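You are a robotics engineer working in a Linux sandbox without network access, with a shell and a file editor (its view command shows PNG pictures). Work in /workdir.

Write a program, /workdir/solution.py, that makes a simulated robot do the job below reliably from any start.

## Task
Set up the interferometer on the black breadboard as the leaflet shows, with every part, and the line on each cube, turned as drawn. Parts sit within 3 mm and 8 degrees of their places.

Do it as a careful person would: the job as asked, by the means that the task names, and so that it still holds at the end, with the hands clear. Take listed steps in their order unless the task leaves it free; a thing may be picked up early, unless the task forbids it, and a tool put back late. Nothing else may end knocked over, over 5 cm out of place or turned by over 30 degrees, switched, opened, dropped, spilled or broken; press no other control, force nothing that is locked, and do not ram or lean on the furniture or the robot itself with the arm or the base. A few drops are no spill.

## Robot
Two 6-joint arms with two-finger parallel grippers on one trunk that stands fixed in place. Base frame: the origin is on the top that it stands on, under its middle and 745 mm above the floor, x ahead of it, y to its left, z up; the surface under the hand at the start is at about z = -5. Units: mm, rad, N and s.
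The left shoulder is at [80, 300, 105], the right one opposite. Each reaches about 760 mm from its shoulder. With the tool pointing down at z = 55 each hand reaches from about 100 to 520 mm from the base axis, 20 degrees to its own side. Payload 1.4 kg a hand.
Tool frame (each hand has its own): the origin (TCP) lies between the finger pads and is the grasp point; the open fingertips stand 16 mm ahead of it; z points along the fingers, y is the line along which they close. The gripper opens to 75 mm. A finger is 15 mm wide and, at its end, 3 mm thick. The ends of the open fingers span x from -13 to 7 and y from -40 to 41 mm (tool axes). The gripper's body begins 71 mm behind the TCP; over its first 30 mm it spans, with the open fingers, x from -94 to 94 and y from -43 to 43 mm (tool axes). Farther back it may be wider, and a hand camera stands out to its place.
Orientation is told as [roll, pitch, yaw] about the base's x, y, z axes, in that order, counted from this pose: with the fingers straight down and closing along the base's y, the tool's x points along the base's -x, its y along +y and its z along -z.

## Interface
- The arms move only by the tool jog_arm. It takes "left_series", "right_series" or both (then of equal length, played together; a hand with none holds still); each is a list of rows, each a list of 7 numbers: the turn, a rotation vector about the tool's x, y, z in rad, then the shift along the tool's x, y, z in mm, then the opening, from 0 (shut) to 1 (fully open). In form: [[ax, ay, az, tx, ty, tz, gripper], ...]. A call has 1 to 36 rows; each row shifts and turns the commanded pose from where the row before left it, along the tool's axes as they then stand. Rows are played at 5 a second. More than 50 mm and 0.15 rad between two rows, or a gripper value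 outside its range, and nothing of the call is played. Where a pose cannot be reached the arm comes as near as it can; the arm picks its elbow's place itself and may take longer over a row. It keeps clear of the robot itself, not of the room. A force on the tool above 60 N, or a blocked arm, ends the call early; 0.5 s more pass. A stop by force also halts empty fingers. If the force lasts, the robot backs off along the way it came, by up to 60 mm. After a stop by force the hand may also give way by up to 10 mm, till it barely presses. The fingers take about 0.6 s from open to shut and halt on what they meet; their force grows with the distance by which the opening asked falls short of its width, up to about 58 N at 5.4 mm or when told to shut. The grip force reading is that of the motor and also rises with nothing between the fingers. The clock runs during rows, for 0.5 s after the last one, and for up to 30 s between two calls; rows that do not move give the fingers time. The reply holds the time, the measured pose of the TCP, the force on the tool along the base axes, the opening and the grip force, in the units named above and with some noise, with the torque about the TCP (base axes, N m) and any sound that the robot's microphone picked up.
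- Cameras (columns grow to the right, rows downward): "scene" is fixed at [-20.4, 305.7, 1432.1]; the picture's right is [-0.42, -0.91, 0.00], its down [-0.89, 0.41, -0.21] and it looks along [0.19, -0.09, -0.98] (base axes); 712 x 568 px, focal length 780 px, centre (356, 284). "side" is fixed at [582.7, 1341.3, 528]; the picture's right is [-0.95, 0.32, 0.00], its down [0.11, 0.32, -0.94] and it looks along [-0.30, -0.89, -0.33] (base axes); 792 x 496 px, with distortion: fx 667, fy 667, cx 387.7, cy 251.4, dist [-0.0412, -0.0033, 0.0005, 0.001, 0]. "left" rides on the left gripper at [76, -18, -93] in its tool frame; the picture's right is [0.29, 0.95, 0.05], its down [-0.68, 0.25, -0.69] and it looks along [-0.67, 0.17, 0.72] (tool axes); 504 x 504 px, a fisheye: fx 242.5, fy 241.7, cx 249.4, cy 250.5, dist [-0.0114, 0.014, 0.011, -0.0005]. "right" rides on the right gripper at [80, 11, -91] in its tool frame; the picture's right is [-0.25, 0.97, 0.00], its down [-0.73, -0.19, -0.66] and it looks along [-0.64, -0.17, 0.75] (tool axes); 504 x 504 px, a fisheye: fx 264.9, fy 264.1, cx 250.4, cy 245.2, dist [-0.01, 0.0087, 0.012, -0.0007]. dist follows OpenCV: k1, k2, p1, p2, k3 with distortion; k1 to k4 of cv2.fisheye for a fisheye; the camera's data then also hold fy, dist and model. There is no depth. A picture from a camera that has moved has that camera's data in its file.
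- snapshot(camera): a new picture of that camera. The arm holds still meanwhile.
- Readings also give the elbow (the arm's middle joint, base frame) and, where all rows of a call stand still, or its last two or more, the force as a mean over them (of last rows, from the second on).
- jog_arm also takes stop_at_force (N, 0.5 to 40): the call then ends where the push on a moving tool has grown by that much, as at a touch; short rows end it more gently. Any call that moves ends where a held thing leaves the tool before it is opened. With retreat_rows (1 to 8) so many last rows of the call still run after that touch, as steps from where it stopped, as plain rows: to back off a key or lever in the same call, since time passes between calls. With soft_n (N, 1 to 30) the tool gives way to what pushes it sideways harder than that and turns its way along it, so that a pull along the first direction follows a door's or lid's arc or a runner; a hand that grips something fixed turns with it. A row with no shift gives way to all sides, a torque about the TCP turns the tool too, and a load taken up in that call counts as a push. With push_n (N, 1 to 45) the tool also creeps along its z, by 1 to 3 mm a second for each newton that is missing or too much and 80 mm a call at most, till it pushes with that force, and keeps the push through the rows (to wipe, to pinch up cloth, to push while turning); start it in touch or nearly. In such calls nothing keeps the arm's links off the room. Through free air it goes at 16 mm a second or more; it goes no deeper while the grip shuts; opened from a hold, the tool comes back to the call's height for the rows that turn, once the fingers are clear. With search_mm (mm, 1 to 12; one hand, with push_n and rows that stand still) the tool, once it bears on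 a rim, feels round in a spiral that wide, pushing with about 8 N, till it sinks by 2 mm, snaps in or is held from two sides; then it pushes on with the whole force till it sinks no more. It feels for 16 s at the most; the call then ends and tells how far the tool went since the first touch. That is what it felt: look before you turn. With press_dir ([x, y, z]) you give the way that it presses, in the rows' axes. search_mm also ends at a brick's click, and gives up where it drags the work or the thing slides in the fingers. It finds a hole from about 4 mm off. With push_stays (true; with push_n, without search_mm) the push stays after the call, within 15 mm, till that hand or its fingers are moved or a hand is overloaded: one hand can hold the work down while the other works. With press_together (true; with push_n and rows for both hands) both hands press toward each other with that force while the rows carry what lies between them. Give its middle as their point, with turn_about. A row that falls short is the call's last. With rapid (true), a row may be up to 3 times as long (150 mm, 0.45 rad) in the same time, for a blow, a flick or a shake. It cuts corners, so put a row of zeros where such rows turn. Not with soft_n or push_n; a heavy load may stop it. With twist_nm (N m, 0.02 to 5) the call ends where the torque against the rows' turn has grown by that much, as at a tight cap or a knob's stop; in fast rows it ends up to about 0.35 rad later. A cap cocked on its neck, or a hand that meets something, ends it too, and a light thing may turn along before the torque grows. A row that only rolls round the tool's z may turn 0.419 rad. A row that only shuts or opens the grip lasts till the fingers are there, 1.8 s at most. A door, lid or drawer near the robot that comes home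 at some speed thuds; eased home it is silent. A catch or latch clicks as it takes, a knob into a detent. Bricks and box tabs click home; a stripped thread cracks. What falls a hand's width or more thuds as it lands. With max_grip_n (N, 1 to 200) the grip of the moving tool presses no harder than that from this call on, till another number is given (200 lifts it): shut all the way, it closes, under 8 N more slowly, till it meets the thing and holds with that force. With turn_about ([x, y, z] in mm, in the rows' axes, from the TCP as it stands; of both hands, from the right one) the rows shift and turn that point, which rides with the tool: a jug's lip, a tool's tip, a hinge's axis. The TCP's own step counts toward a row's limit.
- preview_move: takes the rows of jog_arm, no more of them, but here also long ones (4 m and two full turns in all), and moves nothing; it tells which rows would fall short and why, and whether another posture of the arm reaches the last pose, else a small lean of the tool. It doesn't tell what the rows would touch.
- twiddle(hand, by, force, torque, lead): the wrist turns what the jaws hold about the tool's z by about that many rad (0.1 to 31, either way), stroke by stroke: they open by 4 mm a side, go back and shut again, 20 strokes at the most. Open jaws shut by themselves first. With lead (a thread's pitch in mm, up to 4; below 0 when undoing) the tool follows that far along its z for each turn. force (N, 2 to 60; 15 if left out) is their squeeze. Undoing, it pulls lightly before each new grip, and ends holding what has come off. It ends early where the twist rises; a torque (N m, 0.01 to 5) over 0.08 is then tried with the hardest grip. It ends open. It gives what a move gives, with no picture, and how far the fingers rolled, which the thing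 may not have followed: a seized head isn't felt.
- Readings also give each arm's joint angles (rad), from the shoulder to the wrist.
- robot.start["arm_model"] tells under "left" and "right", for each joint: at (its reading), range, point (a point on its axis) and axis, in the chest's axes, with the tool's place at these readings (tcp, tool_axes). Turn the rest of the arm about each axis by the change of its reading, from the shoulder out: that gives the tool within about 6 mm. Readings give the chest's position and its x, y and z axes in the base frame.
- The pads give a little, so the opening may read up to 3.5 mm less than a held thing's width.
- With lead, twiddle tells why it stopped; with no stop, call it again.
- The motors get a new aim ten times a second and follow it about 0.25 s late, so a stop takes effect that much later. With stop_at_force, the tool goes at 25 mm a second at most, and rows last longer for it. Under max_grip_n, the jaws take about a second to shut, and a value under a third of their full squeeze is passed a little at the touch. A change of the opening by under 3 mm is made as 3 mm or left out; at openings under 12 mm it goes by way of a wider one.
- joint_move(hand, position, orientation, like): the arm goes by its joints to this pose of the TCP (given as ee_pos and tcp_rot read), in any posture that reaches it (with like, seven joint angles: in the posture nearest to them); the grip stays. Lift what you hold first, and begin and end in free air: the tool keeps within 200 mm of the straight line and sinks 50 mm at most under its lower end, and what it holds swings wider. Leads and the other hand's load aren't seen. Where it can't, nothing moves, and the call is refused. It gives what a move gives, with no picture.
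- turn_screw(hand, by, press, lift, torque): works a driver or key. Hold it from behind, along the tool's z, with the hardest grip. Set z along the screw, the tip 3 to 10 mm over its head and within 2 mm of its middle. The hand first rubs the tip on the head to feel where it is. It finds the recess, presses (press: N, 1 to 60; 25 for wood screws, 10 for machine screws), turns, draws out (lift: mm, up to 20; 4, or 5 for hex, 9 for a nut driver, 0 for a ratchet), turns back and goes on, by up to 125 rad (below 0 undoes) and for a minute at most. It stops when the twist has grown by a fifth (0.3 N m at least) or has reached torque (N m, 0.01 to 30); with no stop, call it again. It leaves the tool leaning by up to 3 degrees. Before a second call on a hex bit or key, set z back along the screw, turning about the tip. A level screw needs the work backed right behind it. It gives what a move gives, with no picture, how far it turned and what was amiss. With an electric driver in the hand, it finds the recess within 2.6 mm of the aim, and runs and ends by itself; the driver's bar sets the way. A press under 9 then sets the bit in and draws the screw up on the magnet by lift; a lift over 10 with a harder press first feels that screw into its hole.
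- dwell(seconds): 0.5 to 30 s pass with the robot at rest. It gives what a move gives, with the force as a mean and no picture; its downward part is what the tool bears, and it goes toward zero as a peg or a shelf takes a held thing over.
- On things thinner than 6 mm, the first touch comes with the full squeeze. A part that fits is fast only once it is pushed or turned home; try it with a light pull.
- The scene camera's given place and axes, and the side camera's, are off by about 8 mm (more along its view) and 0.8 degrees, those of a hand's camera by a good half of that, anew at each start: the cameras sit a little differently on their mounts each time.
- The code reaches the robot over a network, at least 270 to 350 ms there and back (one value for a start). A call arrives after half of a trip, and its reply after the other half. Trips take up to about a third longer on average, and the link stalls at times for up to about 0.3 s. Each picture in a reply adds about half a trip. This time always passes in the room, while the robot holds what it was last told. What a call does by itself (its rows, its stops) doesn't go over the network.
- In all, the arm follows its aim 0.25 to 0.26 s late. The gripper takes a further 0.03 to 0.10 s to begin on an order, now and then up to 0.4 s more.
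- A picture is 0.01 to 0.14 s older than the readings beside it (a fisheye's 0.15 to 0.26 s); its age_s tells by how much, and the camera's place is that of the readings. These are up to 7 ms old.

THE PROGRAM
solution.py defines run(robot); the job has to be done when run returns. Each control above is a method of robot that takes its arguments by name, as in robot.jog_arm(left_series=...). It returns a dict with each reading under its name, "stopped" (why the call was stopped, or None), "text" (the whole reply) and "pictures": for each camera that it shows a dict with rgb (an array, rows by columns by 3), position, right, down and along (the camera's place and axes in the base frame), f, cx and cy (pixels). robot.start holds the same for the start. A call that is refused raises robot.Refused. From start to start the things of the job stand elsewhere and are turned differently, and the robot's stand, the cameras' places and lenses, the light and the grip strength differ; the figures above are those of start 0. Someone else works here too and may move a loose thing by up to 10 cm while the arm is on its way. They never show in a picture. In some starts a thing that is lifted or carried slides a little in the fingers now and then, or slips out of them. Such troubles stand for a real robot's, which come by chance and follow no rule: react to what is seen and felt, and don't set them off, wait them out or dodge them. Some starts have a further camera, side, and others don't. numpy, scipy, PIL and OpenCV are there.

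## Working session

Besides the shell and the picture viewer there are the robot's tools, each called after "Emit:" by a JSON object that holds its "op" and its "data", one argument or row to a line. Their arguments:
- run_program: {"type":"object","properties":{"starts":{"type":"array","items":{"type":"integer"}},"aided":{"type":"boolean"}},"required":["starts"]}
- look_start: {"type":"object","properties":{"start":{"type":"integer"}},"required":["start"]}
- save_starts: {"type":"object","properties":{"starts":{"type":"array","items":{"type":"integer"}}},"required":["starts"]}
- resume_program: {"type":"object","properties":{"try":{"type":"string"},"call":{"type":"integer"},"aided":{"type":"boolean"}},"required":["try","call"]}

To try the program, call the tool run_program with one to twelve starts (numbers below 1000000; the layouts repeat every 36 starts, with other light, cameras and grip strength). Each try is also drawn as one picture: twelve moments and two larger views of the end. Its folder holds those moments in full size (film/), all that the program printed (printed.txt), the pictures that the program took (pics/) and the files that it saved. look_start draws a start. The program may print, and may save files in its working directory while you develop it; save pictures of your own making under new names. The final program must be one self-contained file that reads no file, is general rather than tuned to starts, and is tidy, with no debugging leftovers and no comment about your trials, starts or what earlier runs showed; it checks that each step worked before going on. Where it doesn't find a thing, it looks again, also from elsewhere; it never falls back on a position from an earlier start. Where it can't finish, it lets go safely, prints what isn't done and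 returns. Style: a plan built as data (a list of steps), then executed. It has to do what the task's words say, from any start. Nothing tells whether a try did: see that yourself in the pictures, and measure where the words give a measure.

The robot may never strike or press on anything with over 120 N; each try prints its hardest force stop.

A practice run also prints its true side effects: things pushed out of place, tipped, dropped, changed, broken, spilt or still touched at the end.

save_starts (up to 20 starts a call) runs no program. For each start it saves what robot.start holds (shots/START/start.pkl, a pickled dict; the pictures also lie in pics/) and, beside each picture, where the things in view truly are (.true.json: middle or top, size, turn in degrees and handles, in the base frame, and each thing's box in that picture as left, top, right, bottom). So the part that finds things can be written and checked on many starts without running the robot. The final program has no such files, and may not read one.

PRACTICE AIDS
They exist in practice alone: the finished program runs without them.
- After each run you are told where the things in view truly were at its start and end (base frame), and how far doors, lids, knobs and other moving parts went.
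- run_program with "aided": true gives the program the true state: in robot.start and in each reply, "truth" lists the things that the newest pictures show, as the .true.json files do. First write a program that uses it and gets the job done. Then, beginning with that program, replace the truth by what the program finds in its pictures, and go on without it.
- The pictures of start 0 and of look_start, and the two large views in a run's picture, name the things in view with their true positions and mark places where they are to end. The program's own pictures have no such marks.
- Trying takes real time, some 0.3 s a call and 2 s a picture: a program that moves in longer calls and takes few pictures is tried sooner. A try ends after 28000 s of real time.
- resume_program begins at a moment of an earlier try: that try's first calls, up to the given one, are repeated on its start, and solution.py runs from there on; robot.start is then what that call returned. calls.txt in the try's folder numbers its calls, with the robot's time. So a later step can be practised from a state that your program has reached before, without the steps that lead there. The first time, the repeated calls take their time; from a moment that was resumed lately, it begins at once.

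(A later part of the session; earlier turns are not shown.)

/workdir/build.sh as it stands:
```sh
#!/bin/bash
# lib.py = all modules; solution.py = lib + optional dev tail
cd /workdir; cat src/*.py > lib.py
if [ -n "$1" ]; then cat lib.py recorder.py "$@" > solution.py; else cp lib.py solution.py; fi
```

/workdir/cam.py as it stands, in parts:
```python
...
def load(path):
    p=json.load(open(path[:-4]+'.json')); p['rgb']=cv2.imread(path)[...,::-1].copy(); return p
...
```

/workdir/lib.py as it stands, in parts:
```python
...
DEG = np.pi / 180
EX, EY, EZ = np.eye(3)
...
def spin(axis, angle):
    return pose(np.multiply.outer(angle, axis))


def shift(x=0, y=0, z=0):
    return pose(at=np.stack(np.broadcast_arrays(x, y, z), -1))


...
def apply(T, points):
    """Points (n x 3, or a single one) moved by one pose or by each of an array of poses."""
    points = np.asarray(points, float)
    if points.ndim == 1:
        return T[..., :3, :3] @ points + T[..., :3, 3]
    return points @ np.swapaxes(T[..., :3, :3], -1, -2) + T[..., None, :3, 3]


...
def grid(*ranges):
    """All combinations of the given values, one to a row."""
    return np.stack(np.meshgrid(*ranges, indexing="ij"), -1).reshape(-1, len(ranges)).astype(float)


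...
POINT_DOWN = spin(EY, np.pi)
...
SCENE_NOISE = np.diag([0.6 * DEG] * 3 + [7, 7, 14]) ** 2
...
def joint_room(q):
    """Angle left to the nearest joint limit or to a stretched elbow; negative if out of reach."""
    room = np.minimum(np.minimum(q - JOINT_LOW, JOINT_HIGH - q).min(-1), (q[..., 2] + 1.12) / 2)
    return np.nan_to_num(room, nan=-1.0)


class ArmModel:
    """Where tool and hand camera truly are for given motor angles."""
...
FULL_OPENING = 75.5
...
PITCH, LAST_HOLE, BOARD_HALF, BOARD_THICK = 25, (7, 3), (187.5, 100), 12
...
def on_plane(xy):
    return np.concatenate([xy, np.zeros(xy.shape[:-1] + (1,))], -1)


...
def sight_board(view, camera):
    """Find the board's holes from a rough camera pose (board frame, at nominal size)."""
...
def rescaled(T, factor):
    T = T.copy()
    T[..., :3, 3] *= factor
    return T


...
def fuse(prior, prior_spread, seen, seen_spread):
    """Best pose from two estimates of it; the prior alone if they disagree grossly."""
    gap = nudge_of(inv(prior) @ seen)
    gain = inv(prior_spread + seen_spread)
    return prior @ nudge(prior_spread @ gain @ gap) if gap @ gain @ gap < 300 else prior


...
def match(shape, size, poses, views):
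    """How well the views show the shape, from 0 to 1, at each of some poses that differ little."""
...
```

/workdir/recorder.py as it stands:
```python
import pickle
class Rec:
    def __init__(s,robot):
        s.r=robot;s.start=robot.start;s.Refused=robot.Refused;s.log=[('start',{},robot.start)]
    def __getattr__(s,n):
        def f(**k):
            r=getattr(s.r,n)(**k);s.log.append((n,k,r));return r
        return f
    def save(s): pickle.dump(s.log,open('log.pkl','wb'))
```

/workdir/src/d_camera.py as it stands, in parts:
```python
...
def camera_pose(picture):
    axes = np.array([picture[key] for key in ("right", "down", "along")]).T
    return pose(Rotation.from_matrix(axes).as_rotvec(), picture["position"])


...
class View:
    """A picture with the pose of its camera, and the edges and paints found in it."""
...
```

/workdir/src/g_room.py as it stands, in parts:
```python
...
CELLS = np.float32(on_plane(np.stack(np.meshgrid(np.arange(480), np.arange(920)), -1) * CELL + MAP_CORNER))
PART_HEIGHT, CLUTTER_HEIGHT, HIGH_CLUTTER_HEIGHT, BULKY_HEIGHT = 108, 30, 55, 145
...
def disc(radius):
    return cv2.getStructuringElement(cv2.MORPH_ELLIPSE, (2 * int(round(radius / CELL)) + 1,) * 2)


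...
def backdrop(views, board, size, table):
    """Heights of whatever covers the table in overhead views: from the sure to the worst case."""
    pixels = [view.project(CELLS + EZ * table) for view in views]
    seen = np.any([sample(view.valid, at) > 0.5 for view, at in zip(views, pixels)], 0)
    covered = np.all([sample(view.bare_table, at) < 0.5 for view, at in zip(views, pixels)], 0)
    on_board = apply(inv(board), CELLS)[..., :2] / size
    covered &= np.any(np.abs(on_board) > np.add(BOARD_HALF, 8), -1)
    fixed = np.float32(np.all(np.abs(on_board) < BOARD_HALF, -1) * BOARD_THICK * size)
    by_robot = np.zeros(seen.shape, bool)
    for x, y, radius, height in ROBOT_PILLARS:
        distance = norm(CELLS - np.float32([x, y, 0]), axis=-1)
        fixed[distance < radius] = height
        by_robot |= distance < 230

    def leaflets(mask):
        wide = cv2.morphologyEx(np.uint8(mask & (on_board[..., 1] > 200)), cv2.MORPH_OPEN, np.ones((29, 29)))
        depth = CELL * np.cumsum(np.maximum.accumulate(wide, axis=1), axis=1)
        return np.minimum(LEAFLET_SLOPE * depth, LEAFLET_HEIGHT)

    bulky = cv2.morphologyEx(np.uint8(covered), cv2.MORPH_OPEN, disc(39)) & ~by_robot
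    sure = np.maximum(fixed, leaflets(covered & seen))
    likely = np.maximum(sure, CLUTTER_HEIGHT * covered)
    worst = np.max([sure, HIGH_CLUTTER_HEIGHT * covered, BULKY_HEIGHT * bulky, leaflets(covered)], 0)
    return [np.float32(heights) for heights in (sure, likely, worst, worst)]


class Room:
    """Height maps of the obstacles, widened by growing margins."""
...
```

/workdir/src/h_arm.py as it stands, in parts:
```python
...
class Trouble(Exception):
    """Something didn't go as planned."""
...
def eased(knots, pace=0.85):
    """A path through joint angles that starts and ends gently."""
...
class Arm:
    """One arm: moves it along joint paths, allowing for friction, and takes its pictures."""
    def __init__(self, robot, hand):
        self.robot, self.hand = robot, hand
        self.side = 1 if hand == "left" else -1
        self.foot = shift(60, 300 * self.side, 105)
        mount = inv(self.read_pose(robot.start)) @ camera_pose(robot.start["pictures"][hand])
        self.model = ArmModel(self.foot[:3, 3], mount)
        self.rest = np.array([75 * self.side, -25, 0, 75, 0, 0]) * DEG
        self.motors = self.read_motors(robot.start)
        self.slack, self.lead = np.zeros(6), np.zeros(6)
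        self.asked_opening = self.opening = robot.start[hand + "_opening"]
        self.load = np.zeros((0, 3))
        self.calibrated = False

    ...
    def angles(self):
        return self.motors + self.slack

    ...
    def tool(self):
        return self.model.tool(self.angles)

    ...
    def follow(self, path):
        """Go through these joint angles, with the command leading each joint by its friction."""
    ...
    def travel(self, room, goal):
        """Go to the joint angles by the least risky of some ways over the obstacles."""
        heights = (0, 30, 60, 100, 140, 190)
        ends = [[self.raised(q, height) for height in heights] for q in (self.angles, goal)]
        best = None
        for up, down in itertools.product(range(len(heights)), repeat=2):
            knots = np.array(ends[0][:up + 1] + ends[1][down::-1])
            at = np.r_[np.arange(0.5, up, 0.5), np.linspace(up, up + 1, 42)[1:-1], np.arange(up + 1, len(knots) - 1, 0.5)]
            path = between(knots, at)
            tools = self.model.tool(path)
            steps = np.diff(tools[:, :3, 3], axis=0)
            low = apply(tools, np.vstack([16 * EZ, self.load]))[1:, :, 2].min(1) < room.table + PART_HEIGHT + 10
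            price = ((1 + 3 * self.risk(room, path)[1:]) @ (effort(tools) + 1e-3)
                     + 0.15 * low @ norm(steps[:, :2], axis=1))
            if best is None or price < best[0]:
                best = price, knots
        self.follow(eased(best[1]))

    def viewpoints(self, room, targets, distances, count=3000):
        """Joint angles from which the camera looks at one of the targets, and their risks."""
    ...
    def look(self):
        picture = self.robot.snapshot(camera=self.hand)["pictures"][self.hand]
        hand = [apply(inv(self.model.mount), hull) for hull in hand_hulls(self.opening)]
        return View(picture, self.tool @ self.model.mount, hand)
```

View /workdir/v/a.png

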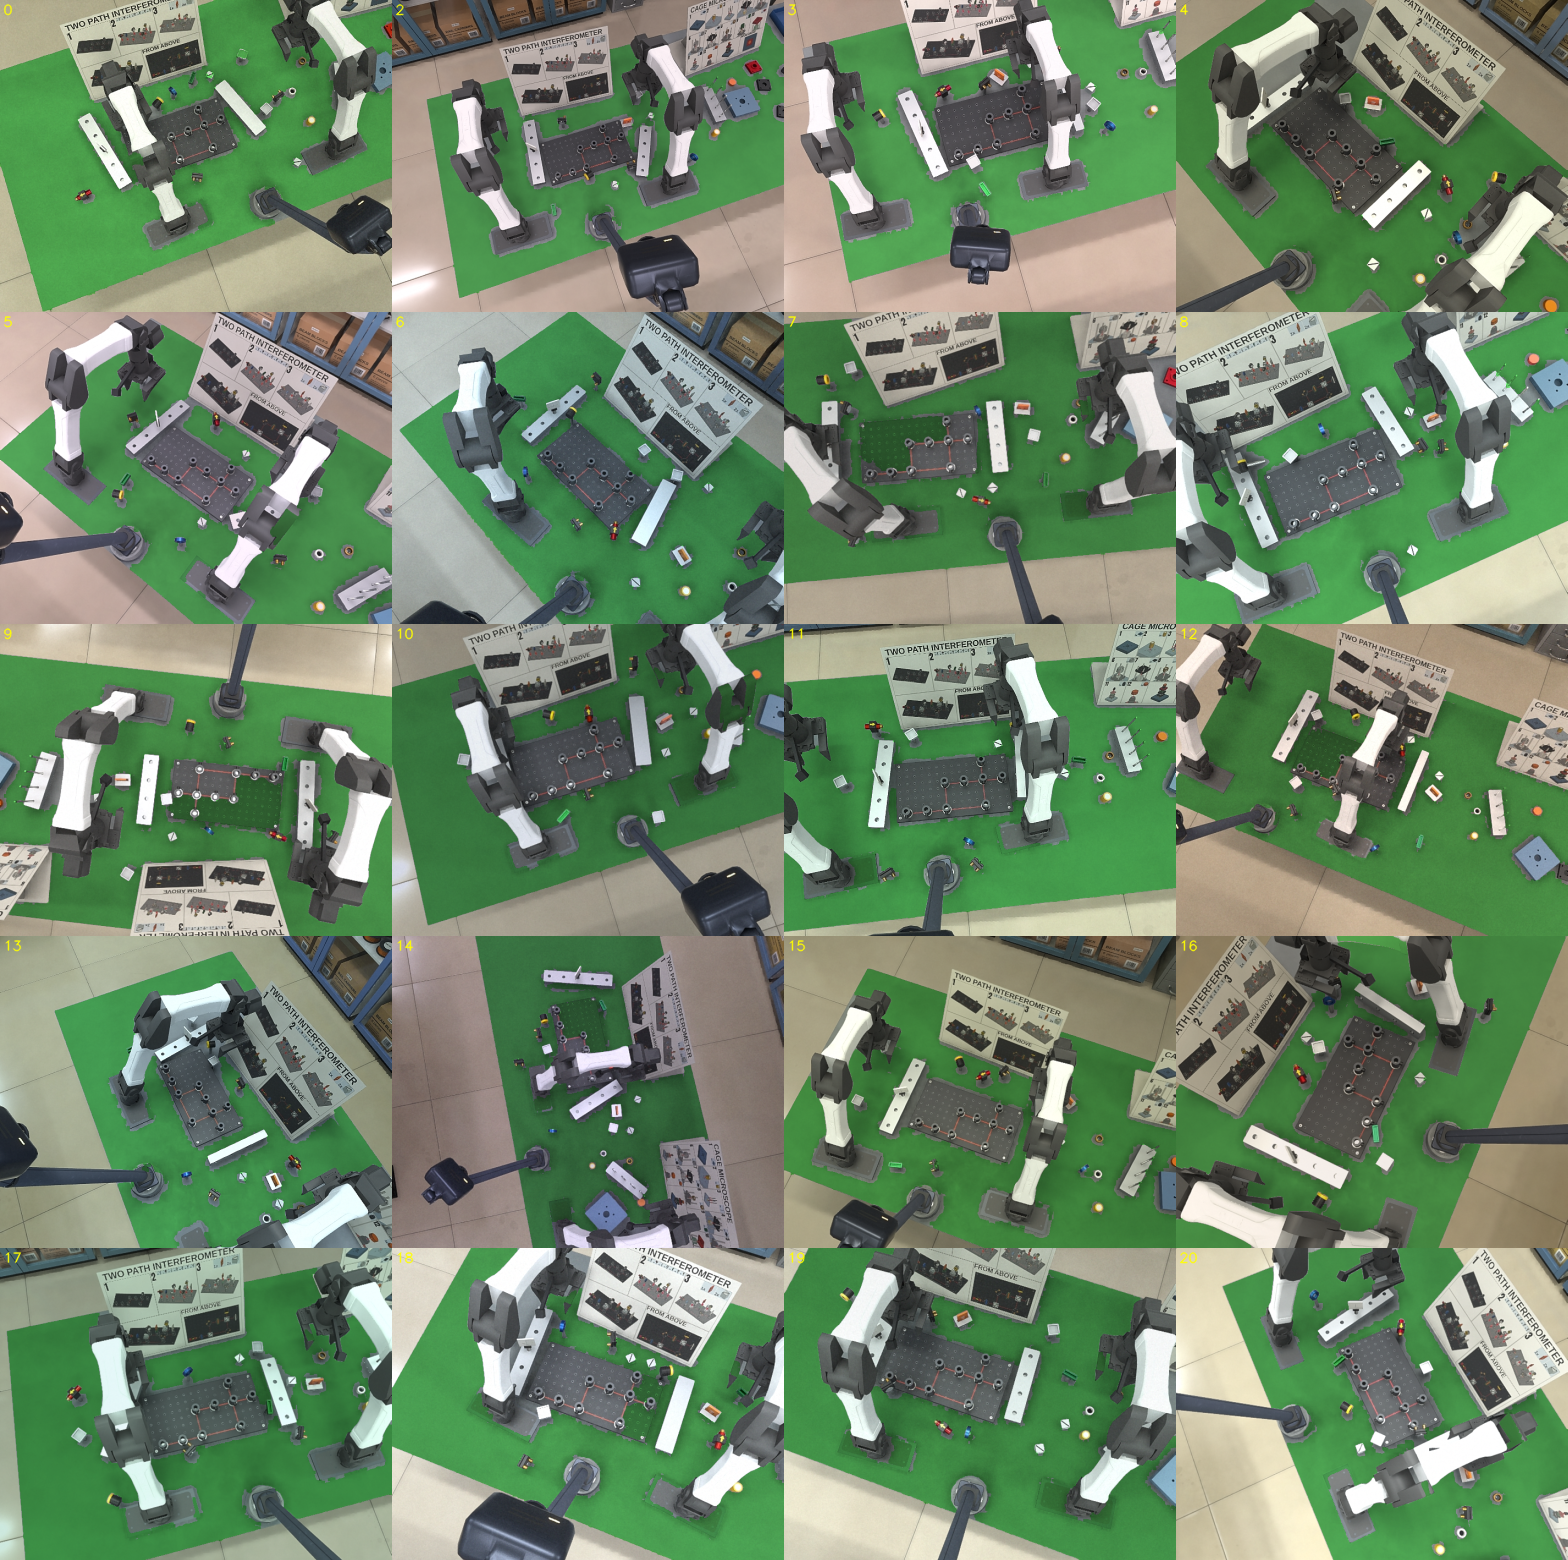

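```bash
cd /workdir && df -h . | tail -1 && python3 - <<'E'
s=open('src/g_room.py').read()
s=s.replace('''disc(39)) & ~by_robot''','''disc(21)) & ~by_robot & (np.abs(on_board[..., 0]) > 440)''')
open('src/g_room.py','w').write(s)
s=open('src/h_arm.py').read()
s=s.replace('[75 * self.side, -25, 0, 75, 0, 0]','[95 * self.side, -14, -10, 72, 0, 0]')
open('src/h_arm.py','w').write(s)
E
cat > src/i_bench.py <<'E'
# ---------------------------------------------------------------- the bench

def spread_out(q, count):
    """Some of the joint angles, as unlike each other as can be, in order of their swing."""
    chosen = [norm(q - q.mean(0), axis=1).argmin()]
    while len(chosen) < min(count, len(q)):
        chosen.append(norm(q[:, None] - q[chosen], axis=2).min(1).argmax())
    return q[sorted(chosen, key=lambda i: q[i, 5])]


class Bench:
    """The arms, the board and the room around them, as far as they have been measured."""

    def __init__(self, robot):
        self.robot = robot
        self.arms = [Arm(robot, hand) for hand in ("left", "right")]
        self.scene_pose = camera_pose(robot.start["pictures"]["scene"])
        self.overviews = [View(robot.start["pictures"]["scene"], self.scene_pose)]
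        self.closeups = []
        self.board, self.size, self.table, self.backdrop = None, 1.0, 0.0, None

    def overview(self):
        self.overviews.append(View(self.robot.snapshot(camera="scene")["pictures"]["scene"], self.scene_pose))
        return self.overviews[-1]

    def fold_arms(self):
        for arm in self.arms:
            arm.asked_opening = FULL_OPENING
            arm.follow(eased(np.array([arm.angles, np.r_[arm.angles[0], arm.rest[1:]], arm.rest])))

    def set_board(self, board, size):
        self.board, self.size = board, size
        self.table = board[2, 3] - BOARD_THICK * size
        self.backdrop = backdrop(self.overviews, board, size, self.table)

    def find_board(self):
        for _ in range(3):
            view = self.overview()
            for board, size in find_board(view):
                self.board_from_above = sight_board(view, rescaled(inv(board) @ view.T, 1 / size))
                if self.board_from_above:
                    return self.set_board(board, size)
        raise Trouble("the breadboard isn't in sight")

    def board_viewpoints(self, arm, room):
        """Joint angles from which the hand's camera sees many holes well."""
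        holes = apply(self.board, on_plane(grid(range(-7, 8), range(-3, 4))) * PITCH * self.size)
        q, risk = arm.viewpoints(room, holes, (190, 330))
        seen = apply(inv(arm.model.tool(q) @ arm.model.mount), holes)
        height = (arm.model.tool(q) @ arm.model.mount)[:, 2:3, 3] - self.board[2, 3]
        distance = norm(seen, axis=2)
        good = (seen[..., 2] > 0.7 * distance) & (distance ** 2 / height < 480)
        return q[(good.sum(1) >= 36) & (risk == 0)]

    def calibrate(self):
        room = Room(self.table, [np.maximum(self.backdrop[-1], PART_HEIGHT + 15)] * 4)
        sightings, taken = [], []
        for arm in self.arms:
            places = self.board_viewpoints(arm, room)
            if len(places) < 14:
                continue
            for q in spread_out(places, 14):
                arm.travel(room, q)
                view = arm.look()
                seen = sight_board(view, rescaled(inv(self.board) @ view.T, 1 / self.size))
                taken.append((arm, arm.angles, view))
                sightings += [(arm.hand, arm.angles, seen)] if seen else []
            arm.travel(room, arm.rest)
            arm.calibrated = sum(hand == arm.hand for hand, _, _ in sightings) >= 7
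        if not any(arm.calibrated for arm in self.arms):
            raise Trouble("the hands' cameras don't make out the breadboard")
        board, size, misfit = calibrate({arm.hand: arm.model for arm in self.arms}, sightings, self.board, self.size)
        print(len(taken), len(sightings), size, misfit)
        self.sightings = sightings
        above = self.board_from_above
        self.scene_pose = fuse(self.scene_pose, SCENE_NOISE, board @ rescaled(above.camera, size), above.spread)
        for view in self.overviews:
            view.T = self.scene_pose
        for arm, q, view in taken:
            view.T = arm.model.tool(q) @ arm.model.mount
            self.closeups.append(view)
        self.set_board(board, size)


E
cat > e5.py <<'E'
def run(robot):
    import time,traceback
    robot=Rec(robot)
    try:
        b=Bench(robot);t=time.process_time()
        b.fold_arms();b.find_board();print(time.process_time()-t);b.calibrate();print(time.process_time()-t);b.overview()
        for a in b.arms: print(np.round(a.model.errors/np.where(ArmModel.SPREAD<.2,DEG,1),1).tolist())
        print(open('/workdir/build.sh').read()[:10])
    except Exception: print(traceback.format_exc())
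    robot.save()
E
./build.sh e5.py
```

```text
/dev/vda        252G  2.3G   79G   3% /
```

Emit:
{"op": "run_program", "data": {
  "starts": [0,8],
  "aided": true
}}

```text
start 0: the program ran to its end; ended at 72 s after 33 calls; force stops 0; side effects: none; picture: runs/008_start0/film.png
truly, at the start (base frame, mm): diode laser middle [268.0, 536.0, 36.0], turned 94.0 degrees; expander lens middle [470.0, 130.0, 37.0], turned -161.0 degrees; cube platform middle [497.0, -151.0, 26.0], turned 132.0 degrees; cube platform middle [284.0, -136.0, 26.0], turned -161.0 degrees; steering mirror middle [167.0, 180.0, 37.0], turned 60.0 degrees; steering mirror middle [306.0, -189.0, 37.0], turned -80.0 degrees; phase plate holder middle [492.0, 46.0, 25.0], turned -45.0 degrees; fringe screen middle [388.0, 422.0, 44.0], turned 23.0 degrees; beam trap middle [453.0, 194.0, 36.0], turned 28.0 degrees; beam splitter cube middle [487.0, -21.0, 7.0], turned 43.0 degrees; beam splitter cube middle [78.0, -156.0, 7.0], turned -151.0 degrees; phase plate middle [474.0, 304.0, 22.0], turned -128.0 degrees; objective cell middle [400.0, -350.0, 4.0], turned -133.0 degrees; phase plate stand middle [474.0, 304.0, 3.0], turned 52.0 degrees; target cell middle [313.0, -263.0, 4.0], turned -77.0 degrees; post stand middle [388.0, 422.0, 9.0], turned -83.0 degrees
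truly, at the end (base frame, mm): diode laser middle [268.0, 536.0, 36.0], turned 94.0 degrees; expander lens middle [470.0, 130.0, 37.0], turned -161.0 degrees; cube platform middle [497.0, -151.0, 26.0], turned 132.0 degrees; cube platform middle [284.0, -136.0, 26.0], turned -161.0 degrees; steering mirror middle [167.0, 180.0, 37.0], turned 60.0 degrees; steering mirror middle [306.0, -189.0, 37.0], turned -80.0 degrees; phase plate holder middle [492.0, 46.0, 25.0], turned -45.0 degrees; fringe screen middle [388.0, 422.0, 44.0], turned 23.0 degrees; beam trap middle [453.0, 194.0, 36.0], turned 28.0 degrees; beam splitter cube middle [487.0, -21.0, 7.0], turned 43.0 degrees; beam splitter cube middle [78.0, -156.0, 7.0], turned -151.0 degrees; phase plate middle [474.0, 304.0, 22.0], turned -128.0 degrees; cage rod middle [197.0, -411.0, 61.0], turned -113.0 degrees; cage rod middle [236.0, -428.0, 61.0], turned -113.0 degrees; cage plate middle [182.0, -708.0, 1.0], turned -91.0 degrees; cage base middle [245.0, -594.0, 7.0], turned -84.0 degrees
1.908315992
14 14 0.9601109465504557 0.6801638432897529
5.1131594830000004
[0.1, -0.4, 0.0, 0.0, -0.0, 0.5, 0.4, -1.2, 1.0, 0.7, -3.4, -0.3, -0.3, -0.0, 0.4, 0.2, 0.6, 2.4, -5.2]
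[0.0, 0.0, 0.0, 0.0, 0.0, 0.0, 0.0, 0.0, 0.0, 0.0, 0.0, 0.0, 0.0, 0.0, 0.0, 0.0, 0.0, 0.0, 0.0]
#!/bin/bas

start 8: the program ran to its end; ended at 137 s after 62 calls; force stops 0; side effects: none; picture: runs/008_start8/film.png
truly, at the start (base frame, mm): diode laser middle [423.0, -372.0, 36.0], turned -69.0 degrees; expander lens middle [440.0, 8.0, 37.0], turned -179.0 degrees; cube platform middle [257.0, 389.0, 25.0], turned -140.0 degrees; cube platform middle [402.0, 119.0, 25.0], turned 117.0 degrees; steering mirror middle [262.0, -292.0, 37.0], turned 160.0 degrees; steering mirror middle [286.0, -237.0, 37.0], turned 9.0 degrees; phase plate holder middle [491.0, 351.0, 24.0], turned -167.0 degrees; fringe screen middle [334.0, 272.0, 44.0], turned -40.0 degrees; beam trap middle [431.0, 238.0, 21.0], turned 87.0 degrees; beam splitter cube middle [407.0, -256.0, 7.0], turned 136.0 degrees; beam splitter cube middle [25.0, -103.0, 7.0], turned -53.0 degrees; phase plate middle [360.0, -315.0, 21.0], turned 92.0 degrees; phase plate stand middle [360.0, -315.0, 2.0], turned -88.0 degrees; post stand middle [334.0, 272.0, 8.0], turned -86.0 degrees; post stand middle [404.0, -184.0, 8.0], turned -82.0 degrees; objective cell middle [454.0, -485.0, 3.0], turned -84.0 degrees
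truly, at the end (base frame, mm): diode laser middle [423.0, -372.0, 36.0], turned -69.0 degrees; expander lens middle [440.0, 8.0, 37.0], turned -179.0 degrees; cube platform middle [257.0, 389.0, 25.0], turned -140.0 degrees; cube platform middle [402.0, 119.0, 25.0], turned 117.0 degrees; steering mirror middle [262.0, -292.0, 37.0], turned 160.0 degrees; steering mirror middle [286.0, -237.0, 37.0], turned 9.0 degrees; phase plate holder middle [491.0, 351.0, 24.0], turned -167.0 degrees; fringe screen middle [334.0, 272.0, 44.0], turned -40.0 degrees; beam trap middle [431.0, 238.0, 21.0], turned 87.0 degrees; beam splitter cube middle [407.0, -256.0, 7.0], turned 136.0 degrees; beam splitter cube middle [25.0, -103.0, 7.0], turned -53.0 degrees; phase plate middle [360.0, -315.0, 21.0], turned 92.0 degrees; cage rod middle [274.0, -574.0, 62.0], turned -74.0 degrees; lamp puck middle [209.0, -476.0, 10.0], turned -48.0 degrees; cage rod middle [316.0, -562.0, 62.0], turned -74.0 degrees; cage rod middle [359.0, -549.0, 62.0], turned -74.0 degrees
2.022694211
28 28 0.973734455806852 0.8485395191289097
8.130178339
[0.1, -1.0, -0.0, 0.8, -0.1, -1.1, 0.9, -1.0, 0.3, 0.0, 1.4, 0.2, -0.3, -0.3, 0.4, 0.2, 4.1, 1.8, -1.1]
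[-0.2, -1.7, 0.0, -0.8, 0.1, -0.9, 1.4, -0.1, 2.4, 0.1, -0.4, -0.0, -0.1, -0.1, 0.0, 0.0, 0.0, 2.0, -6.3]
#!/bin/bas
```

```bash
cd /workdir && python3 - <<'E'
s=open('src/g_room.py').read()
s=s.replace(''' & ~by_robot''','').replace('''    by_robot = np.zeros(seen.shape, bool)
''','').replace('''        distance = norm(CELLS - np.float32([x, y, 0]), axis=-1)
        fixed[distance < radius] = height
        by_robot |= distance < 230
''','''        fixed[norm(CELLS - np.float32([x, y, 0]), axis=-1) < radius] = height
''')
open('src/g_room.py','w').write(s)
E
./build.sh; cat >> dev.py <<'E'
class Still:
    Refused=Exception
    def __init__(s,st): s.start=pickle.load(open(f'shots/{st}/start.pkl','rb'))
    def snapshot(s,camera): return s.start
class Replay:
    class Refused(Exception): pass
    def __init__(s,run):
        s.log=pickle.load(open(f'/workdir/runs/{run}/log.pkl','rb'));s.start=s.log[0][2];s.i=0
    def __getattr__(s,n):
        if n.startswith('__'): raise AttributeError(n)
        def f(**k):
            s.i+=1;m,kk,r=s.log[s.i];assert m==n,(s.i,m,n);return r
        return f
E
cat > t13.py <<'E'
from dev import *
for st in (0,7,12,14,6,33,19):
    b=Bench(Still(st));b.find_board();room=Room(b.table,[np.maximum(b.backdrop[-1],PART_HEIGHT+10)]*4)
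    for arm in b.arms:
        holes = apply(b.board, on_plane(grid(range(-7, 8), range(-3, 4))) * PITCH * b.size)
        q, risk = arm.viewpoints(room, holes, (170, 330),8000)
        C=arm.model.tool(q) @ arm.model.mount;seen = apply(inv(C), holes);height=C[:,2:3,3]-b.board[2,3];d=norm(seen,axis=2)
        g=((seen[...,2]>.62*d)&(d**2/height<480)).sum(1)
        print(st,arm.hand,len(q),(risk==0).sum(),[((g>=n)&(risk==0)).sum() for n in (15,20,25,30,36,50)],np.std(q[(g>=20)&(risk==0)],0)/DEG)
E
python3 t13.py 2>/dev/null
```

```text
0 left 443 201 [np.int64(196), np.int64(194), np.int64(193), np.int64(188), np.int64(183), np.int64(150)] [22.01 15.2  14.22  8.51 16.08 59.78]
0 right 210 62 [np.int64(56), np.int64(52), np.int64(48), np.int64(44), np.int64(39), np.int64(28)] [ 9.1  11.46 17.71 17.76 16.69 61.47]
7 left 479 232 [np.int64(232), np.int64(230), np.int64(228), np.int64(226), np.int64(216), np.int64(175)] [28.14 16.02 12.58  6.68 16.5  63.85]
7 right 199 52 [np.int64(45), np.int64(41), np.int64(37), np.int64(35), np.int64(27), np.int64(16)] [ 9.52  9.71 15.22 16.59 18.19 59.04]
12 left 255 86 [np.int64(82), np.int64(78), np.int64(71), np.int64(62), np.int64(54), np.int64(32)] [10.73 12.82 17.54 13.95 15.3  62.11]
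12 right 562 242 [np.int64(241), np.int64(240), np.int64(238), np.int64(238), np.int64(230), np.int64(196)] [26.97 17.28 15.23  9.19 16.39 57.11]
14 left 481 235 [np.int64(234), np.int64(232), np.int64(228), np.int64(222), np.int64(210), np.int64(168)] [24.99 17.38 15.17  9.54 15.86 57.48]
14 right 19 2 [np.int64(0), np.int64(0), np.int64(0), np.int64(0), np.int64(0), np.int64(0)] [nan nan nan nan nan nan]
6 left 703 350 [np.int64(344), np.int64(340), np.int64(329), np.int64(319), np.int64(311), np.int64(262)] [23.15 16.62 15.04  9.48 16.36 56.58]
6 right 128 34 [np.int64(30), np.int64(29), np.int64(28), np.int64(27), np.int64(23), np.int64(13)] [ 9.85  7.55 11.63 15.37 16.36 68.22]
33 left 359 125 [np.int64(115), np.int64(107), np.int64(100), np.int64(85), np.int64(71), np.int64(42)] [11.17 13.25 18.12 15.19 15.07 60.28]
33 right 385 173 [np.int64(173), np.int64(173), np.int64(171), np.int64(169), np.int64(159), np.int64(127)] [21.73 16.17 16.21  8.54 15.44 61.62]
19 left 624 292 [np.int64(284), np.int64(278), np.int64(273), np.int64(260), np.int64(251), np.int64(201)] [21.52 15.89 15.69 10.47 16.09 56.61]
19 right 183 51 [np.int64(47), np.int64(45), np.int64(43), np.int64(40), np.int64(36), np.int64(26)] [ 9.9  10.3  14.78 14.41 15.54 63.01]
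```

```bash
cd /workdir && cat > ed.py <<'E'
import re
def sub(f,a,b):
    p='/workdir/src/'+f if not f.startswith('/') else f;s=open(p).read();assert s.count(a)==1,(f,s.count(a),a);open(p,'w').write(s.replace(a,b))
def fn(f,name,new):
    """replace def/class block"""
    p='/workdir/src/'+f;L=open(p).read().split('\n')
    ix=[i for i,l in enumerate(L) if re.match(rf'\s*(def|class) {name}\b',l)];assert len(ix)==1,(name,ix);i=ix[0]
    ind=len(L[i])-len(L[i].lstrip());j=i+1
    while j<len(L) and (not L[j].strip() or len(L[j])-len(L[j].lstrip())>ind): j+=1
    k=j
    while not L[j-1].strip(): j-=1
    if new: L[i:j]=new.strip('\n').split('\n')
    else: L[i:k]=[]
    open(p,'w').write('\n'.join(L))
E
python3 - <<'E'
from ed import *
fn('h_arm.py','viewpoints','''
    def viewpoints(self, room, target, count=9000):
        """Joint angles that hold the hand over the room toward a target, and the camera's poses."""
        bearing = np.arctan2(*(target - self.foot[:3, 3])[1::-1])
        swing, radius, height, turn, lean, aside = np.random.default_rng(0).uniform(
            (-0.9, 80, 25, -1.7, -1.0, -0.5), (0.9, 560, 130, 1.7, 0.2, 0.5), (count, 6)).T
        q = self.model.angles(
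            shift(*self.foot[:2, 3], room.table + PART_HEIGHT) @ spin(EZ, bearing + swing) @ shift(radius, 0, height)
            @ spin(EY, lean) @ spin(EX, aside) @ spin(EZ, turn) @ POINT_DOWN)
        q = q[joint_room(q) > 0.05]
        q = q[self.risk(room, q) == 0]
        return q, self.model.tool(q) @ self.model.mount
''')
fn('i_bench.py','board_viewpoints','''
    def board_viewpoints(self, arm, room):
        """Joint angles from which the hand's camera sees many holes well."""
        holes = apply(self.board, on_plane(grid(range(-7, 8), range(-3, 4))) * PITCH * self.size)
        q, cameras = arm.viewpoints(room, self.board[:3, 3])
        seen = apply(inv(cameras), holes)
        distance, height = norm(seen, axis=2), cameras[:, 2:3, 3] - self.board[2, 3]
        return q[np.sum((seen[..., 2] > 0.66 * distance) & (distance ** 2 < 480 * height), 1) >= 30]
''')
sub('i_bench.py','PART_HEIGHT + 15','PART_HEIGHT + 10')
E
./build.sh e5.py; cat > t13.py <<'E'
from dev import *
for st in (0,7,12,14,6,33,19):
    b=Bench(Still(st));b.find_board();room=Room(b.table,[np.maximum(b.backdrop[-1],PART_HEIGHT+10)]*4)
    for arm in b.arms:
        t=time.time();q=b.board_viewpoints(arm,room)
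        print(st,arm.hand,len(q),np.std(q,0)/DEG,time.time()-t)
E
python3 t13.py 2>/dev/null
```

```text
0 left 961 [25.77 18.4  17.51 13.66 21.65 52.9 ] 0.11766362190246582
0 right 221 [12.55 12.15 18.62 18.51 19.69 62.88] 0.09791088104248047
7 left 1006 [30.36 18.5  15.05 11.67 21.88 52.81] 0.10847806930541992
7 right 144 [11.54 12.2  19.81 19.39 19.49 64.45] 0.08358240127563477
12 left 251 [12.35 12.57 18.17 16.9  19.11 57.83] 0.10677361488342285
12 right 1085 [28.93 19.48 16.56 12.17 21.87 50.99] 0.09971070289611816
14 left 1018 [27.32 20.17 17.51 13.23 21.72 51.48] 0.14400959014892578
14 right 1 [0. 0. 0. 0. 0. 0.] 0.11414194107055664
6 left 1194 [27.44 19.06 18.12 13.75 21.78 51.55] 0.0956125259399414
6 right 179 [11.91 11.81 17.97 18.47 19.28 64.69] 0.09292411804199219
33 left 346 [14.06 14.28 19.58 17.15 19.33 58.7 ] 0.11739134788513184
33 right 854 [25.16 18.56 17.71 12.87 21.16 52.09] 0.10073447227478027
19 left 1076 [25.61 18.64 18.96 14.65 21.56 52.85] 0.09613037109375
19 right 252 [13.83 13.01 19.55 18.6  19.77 62.69] 0.09084343910217285
```

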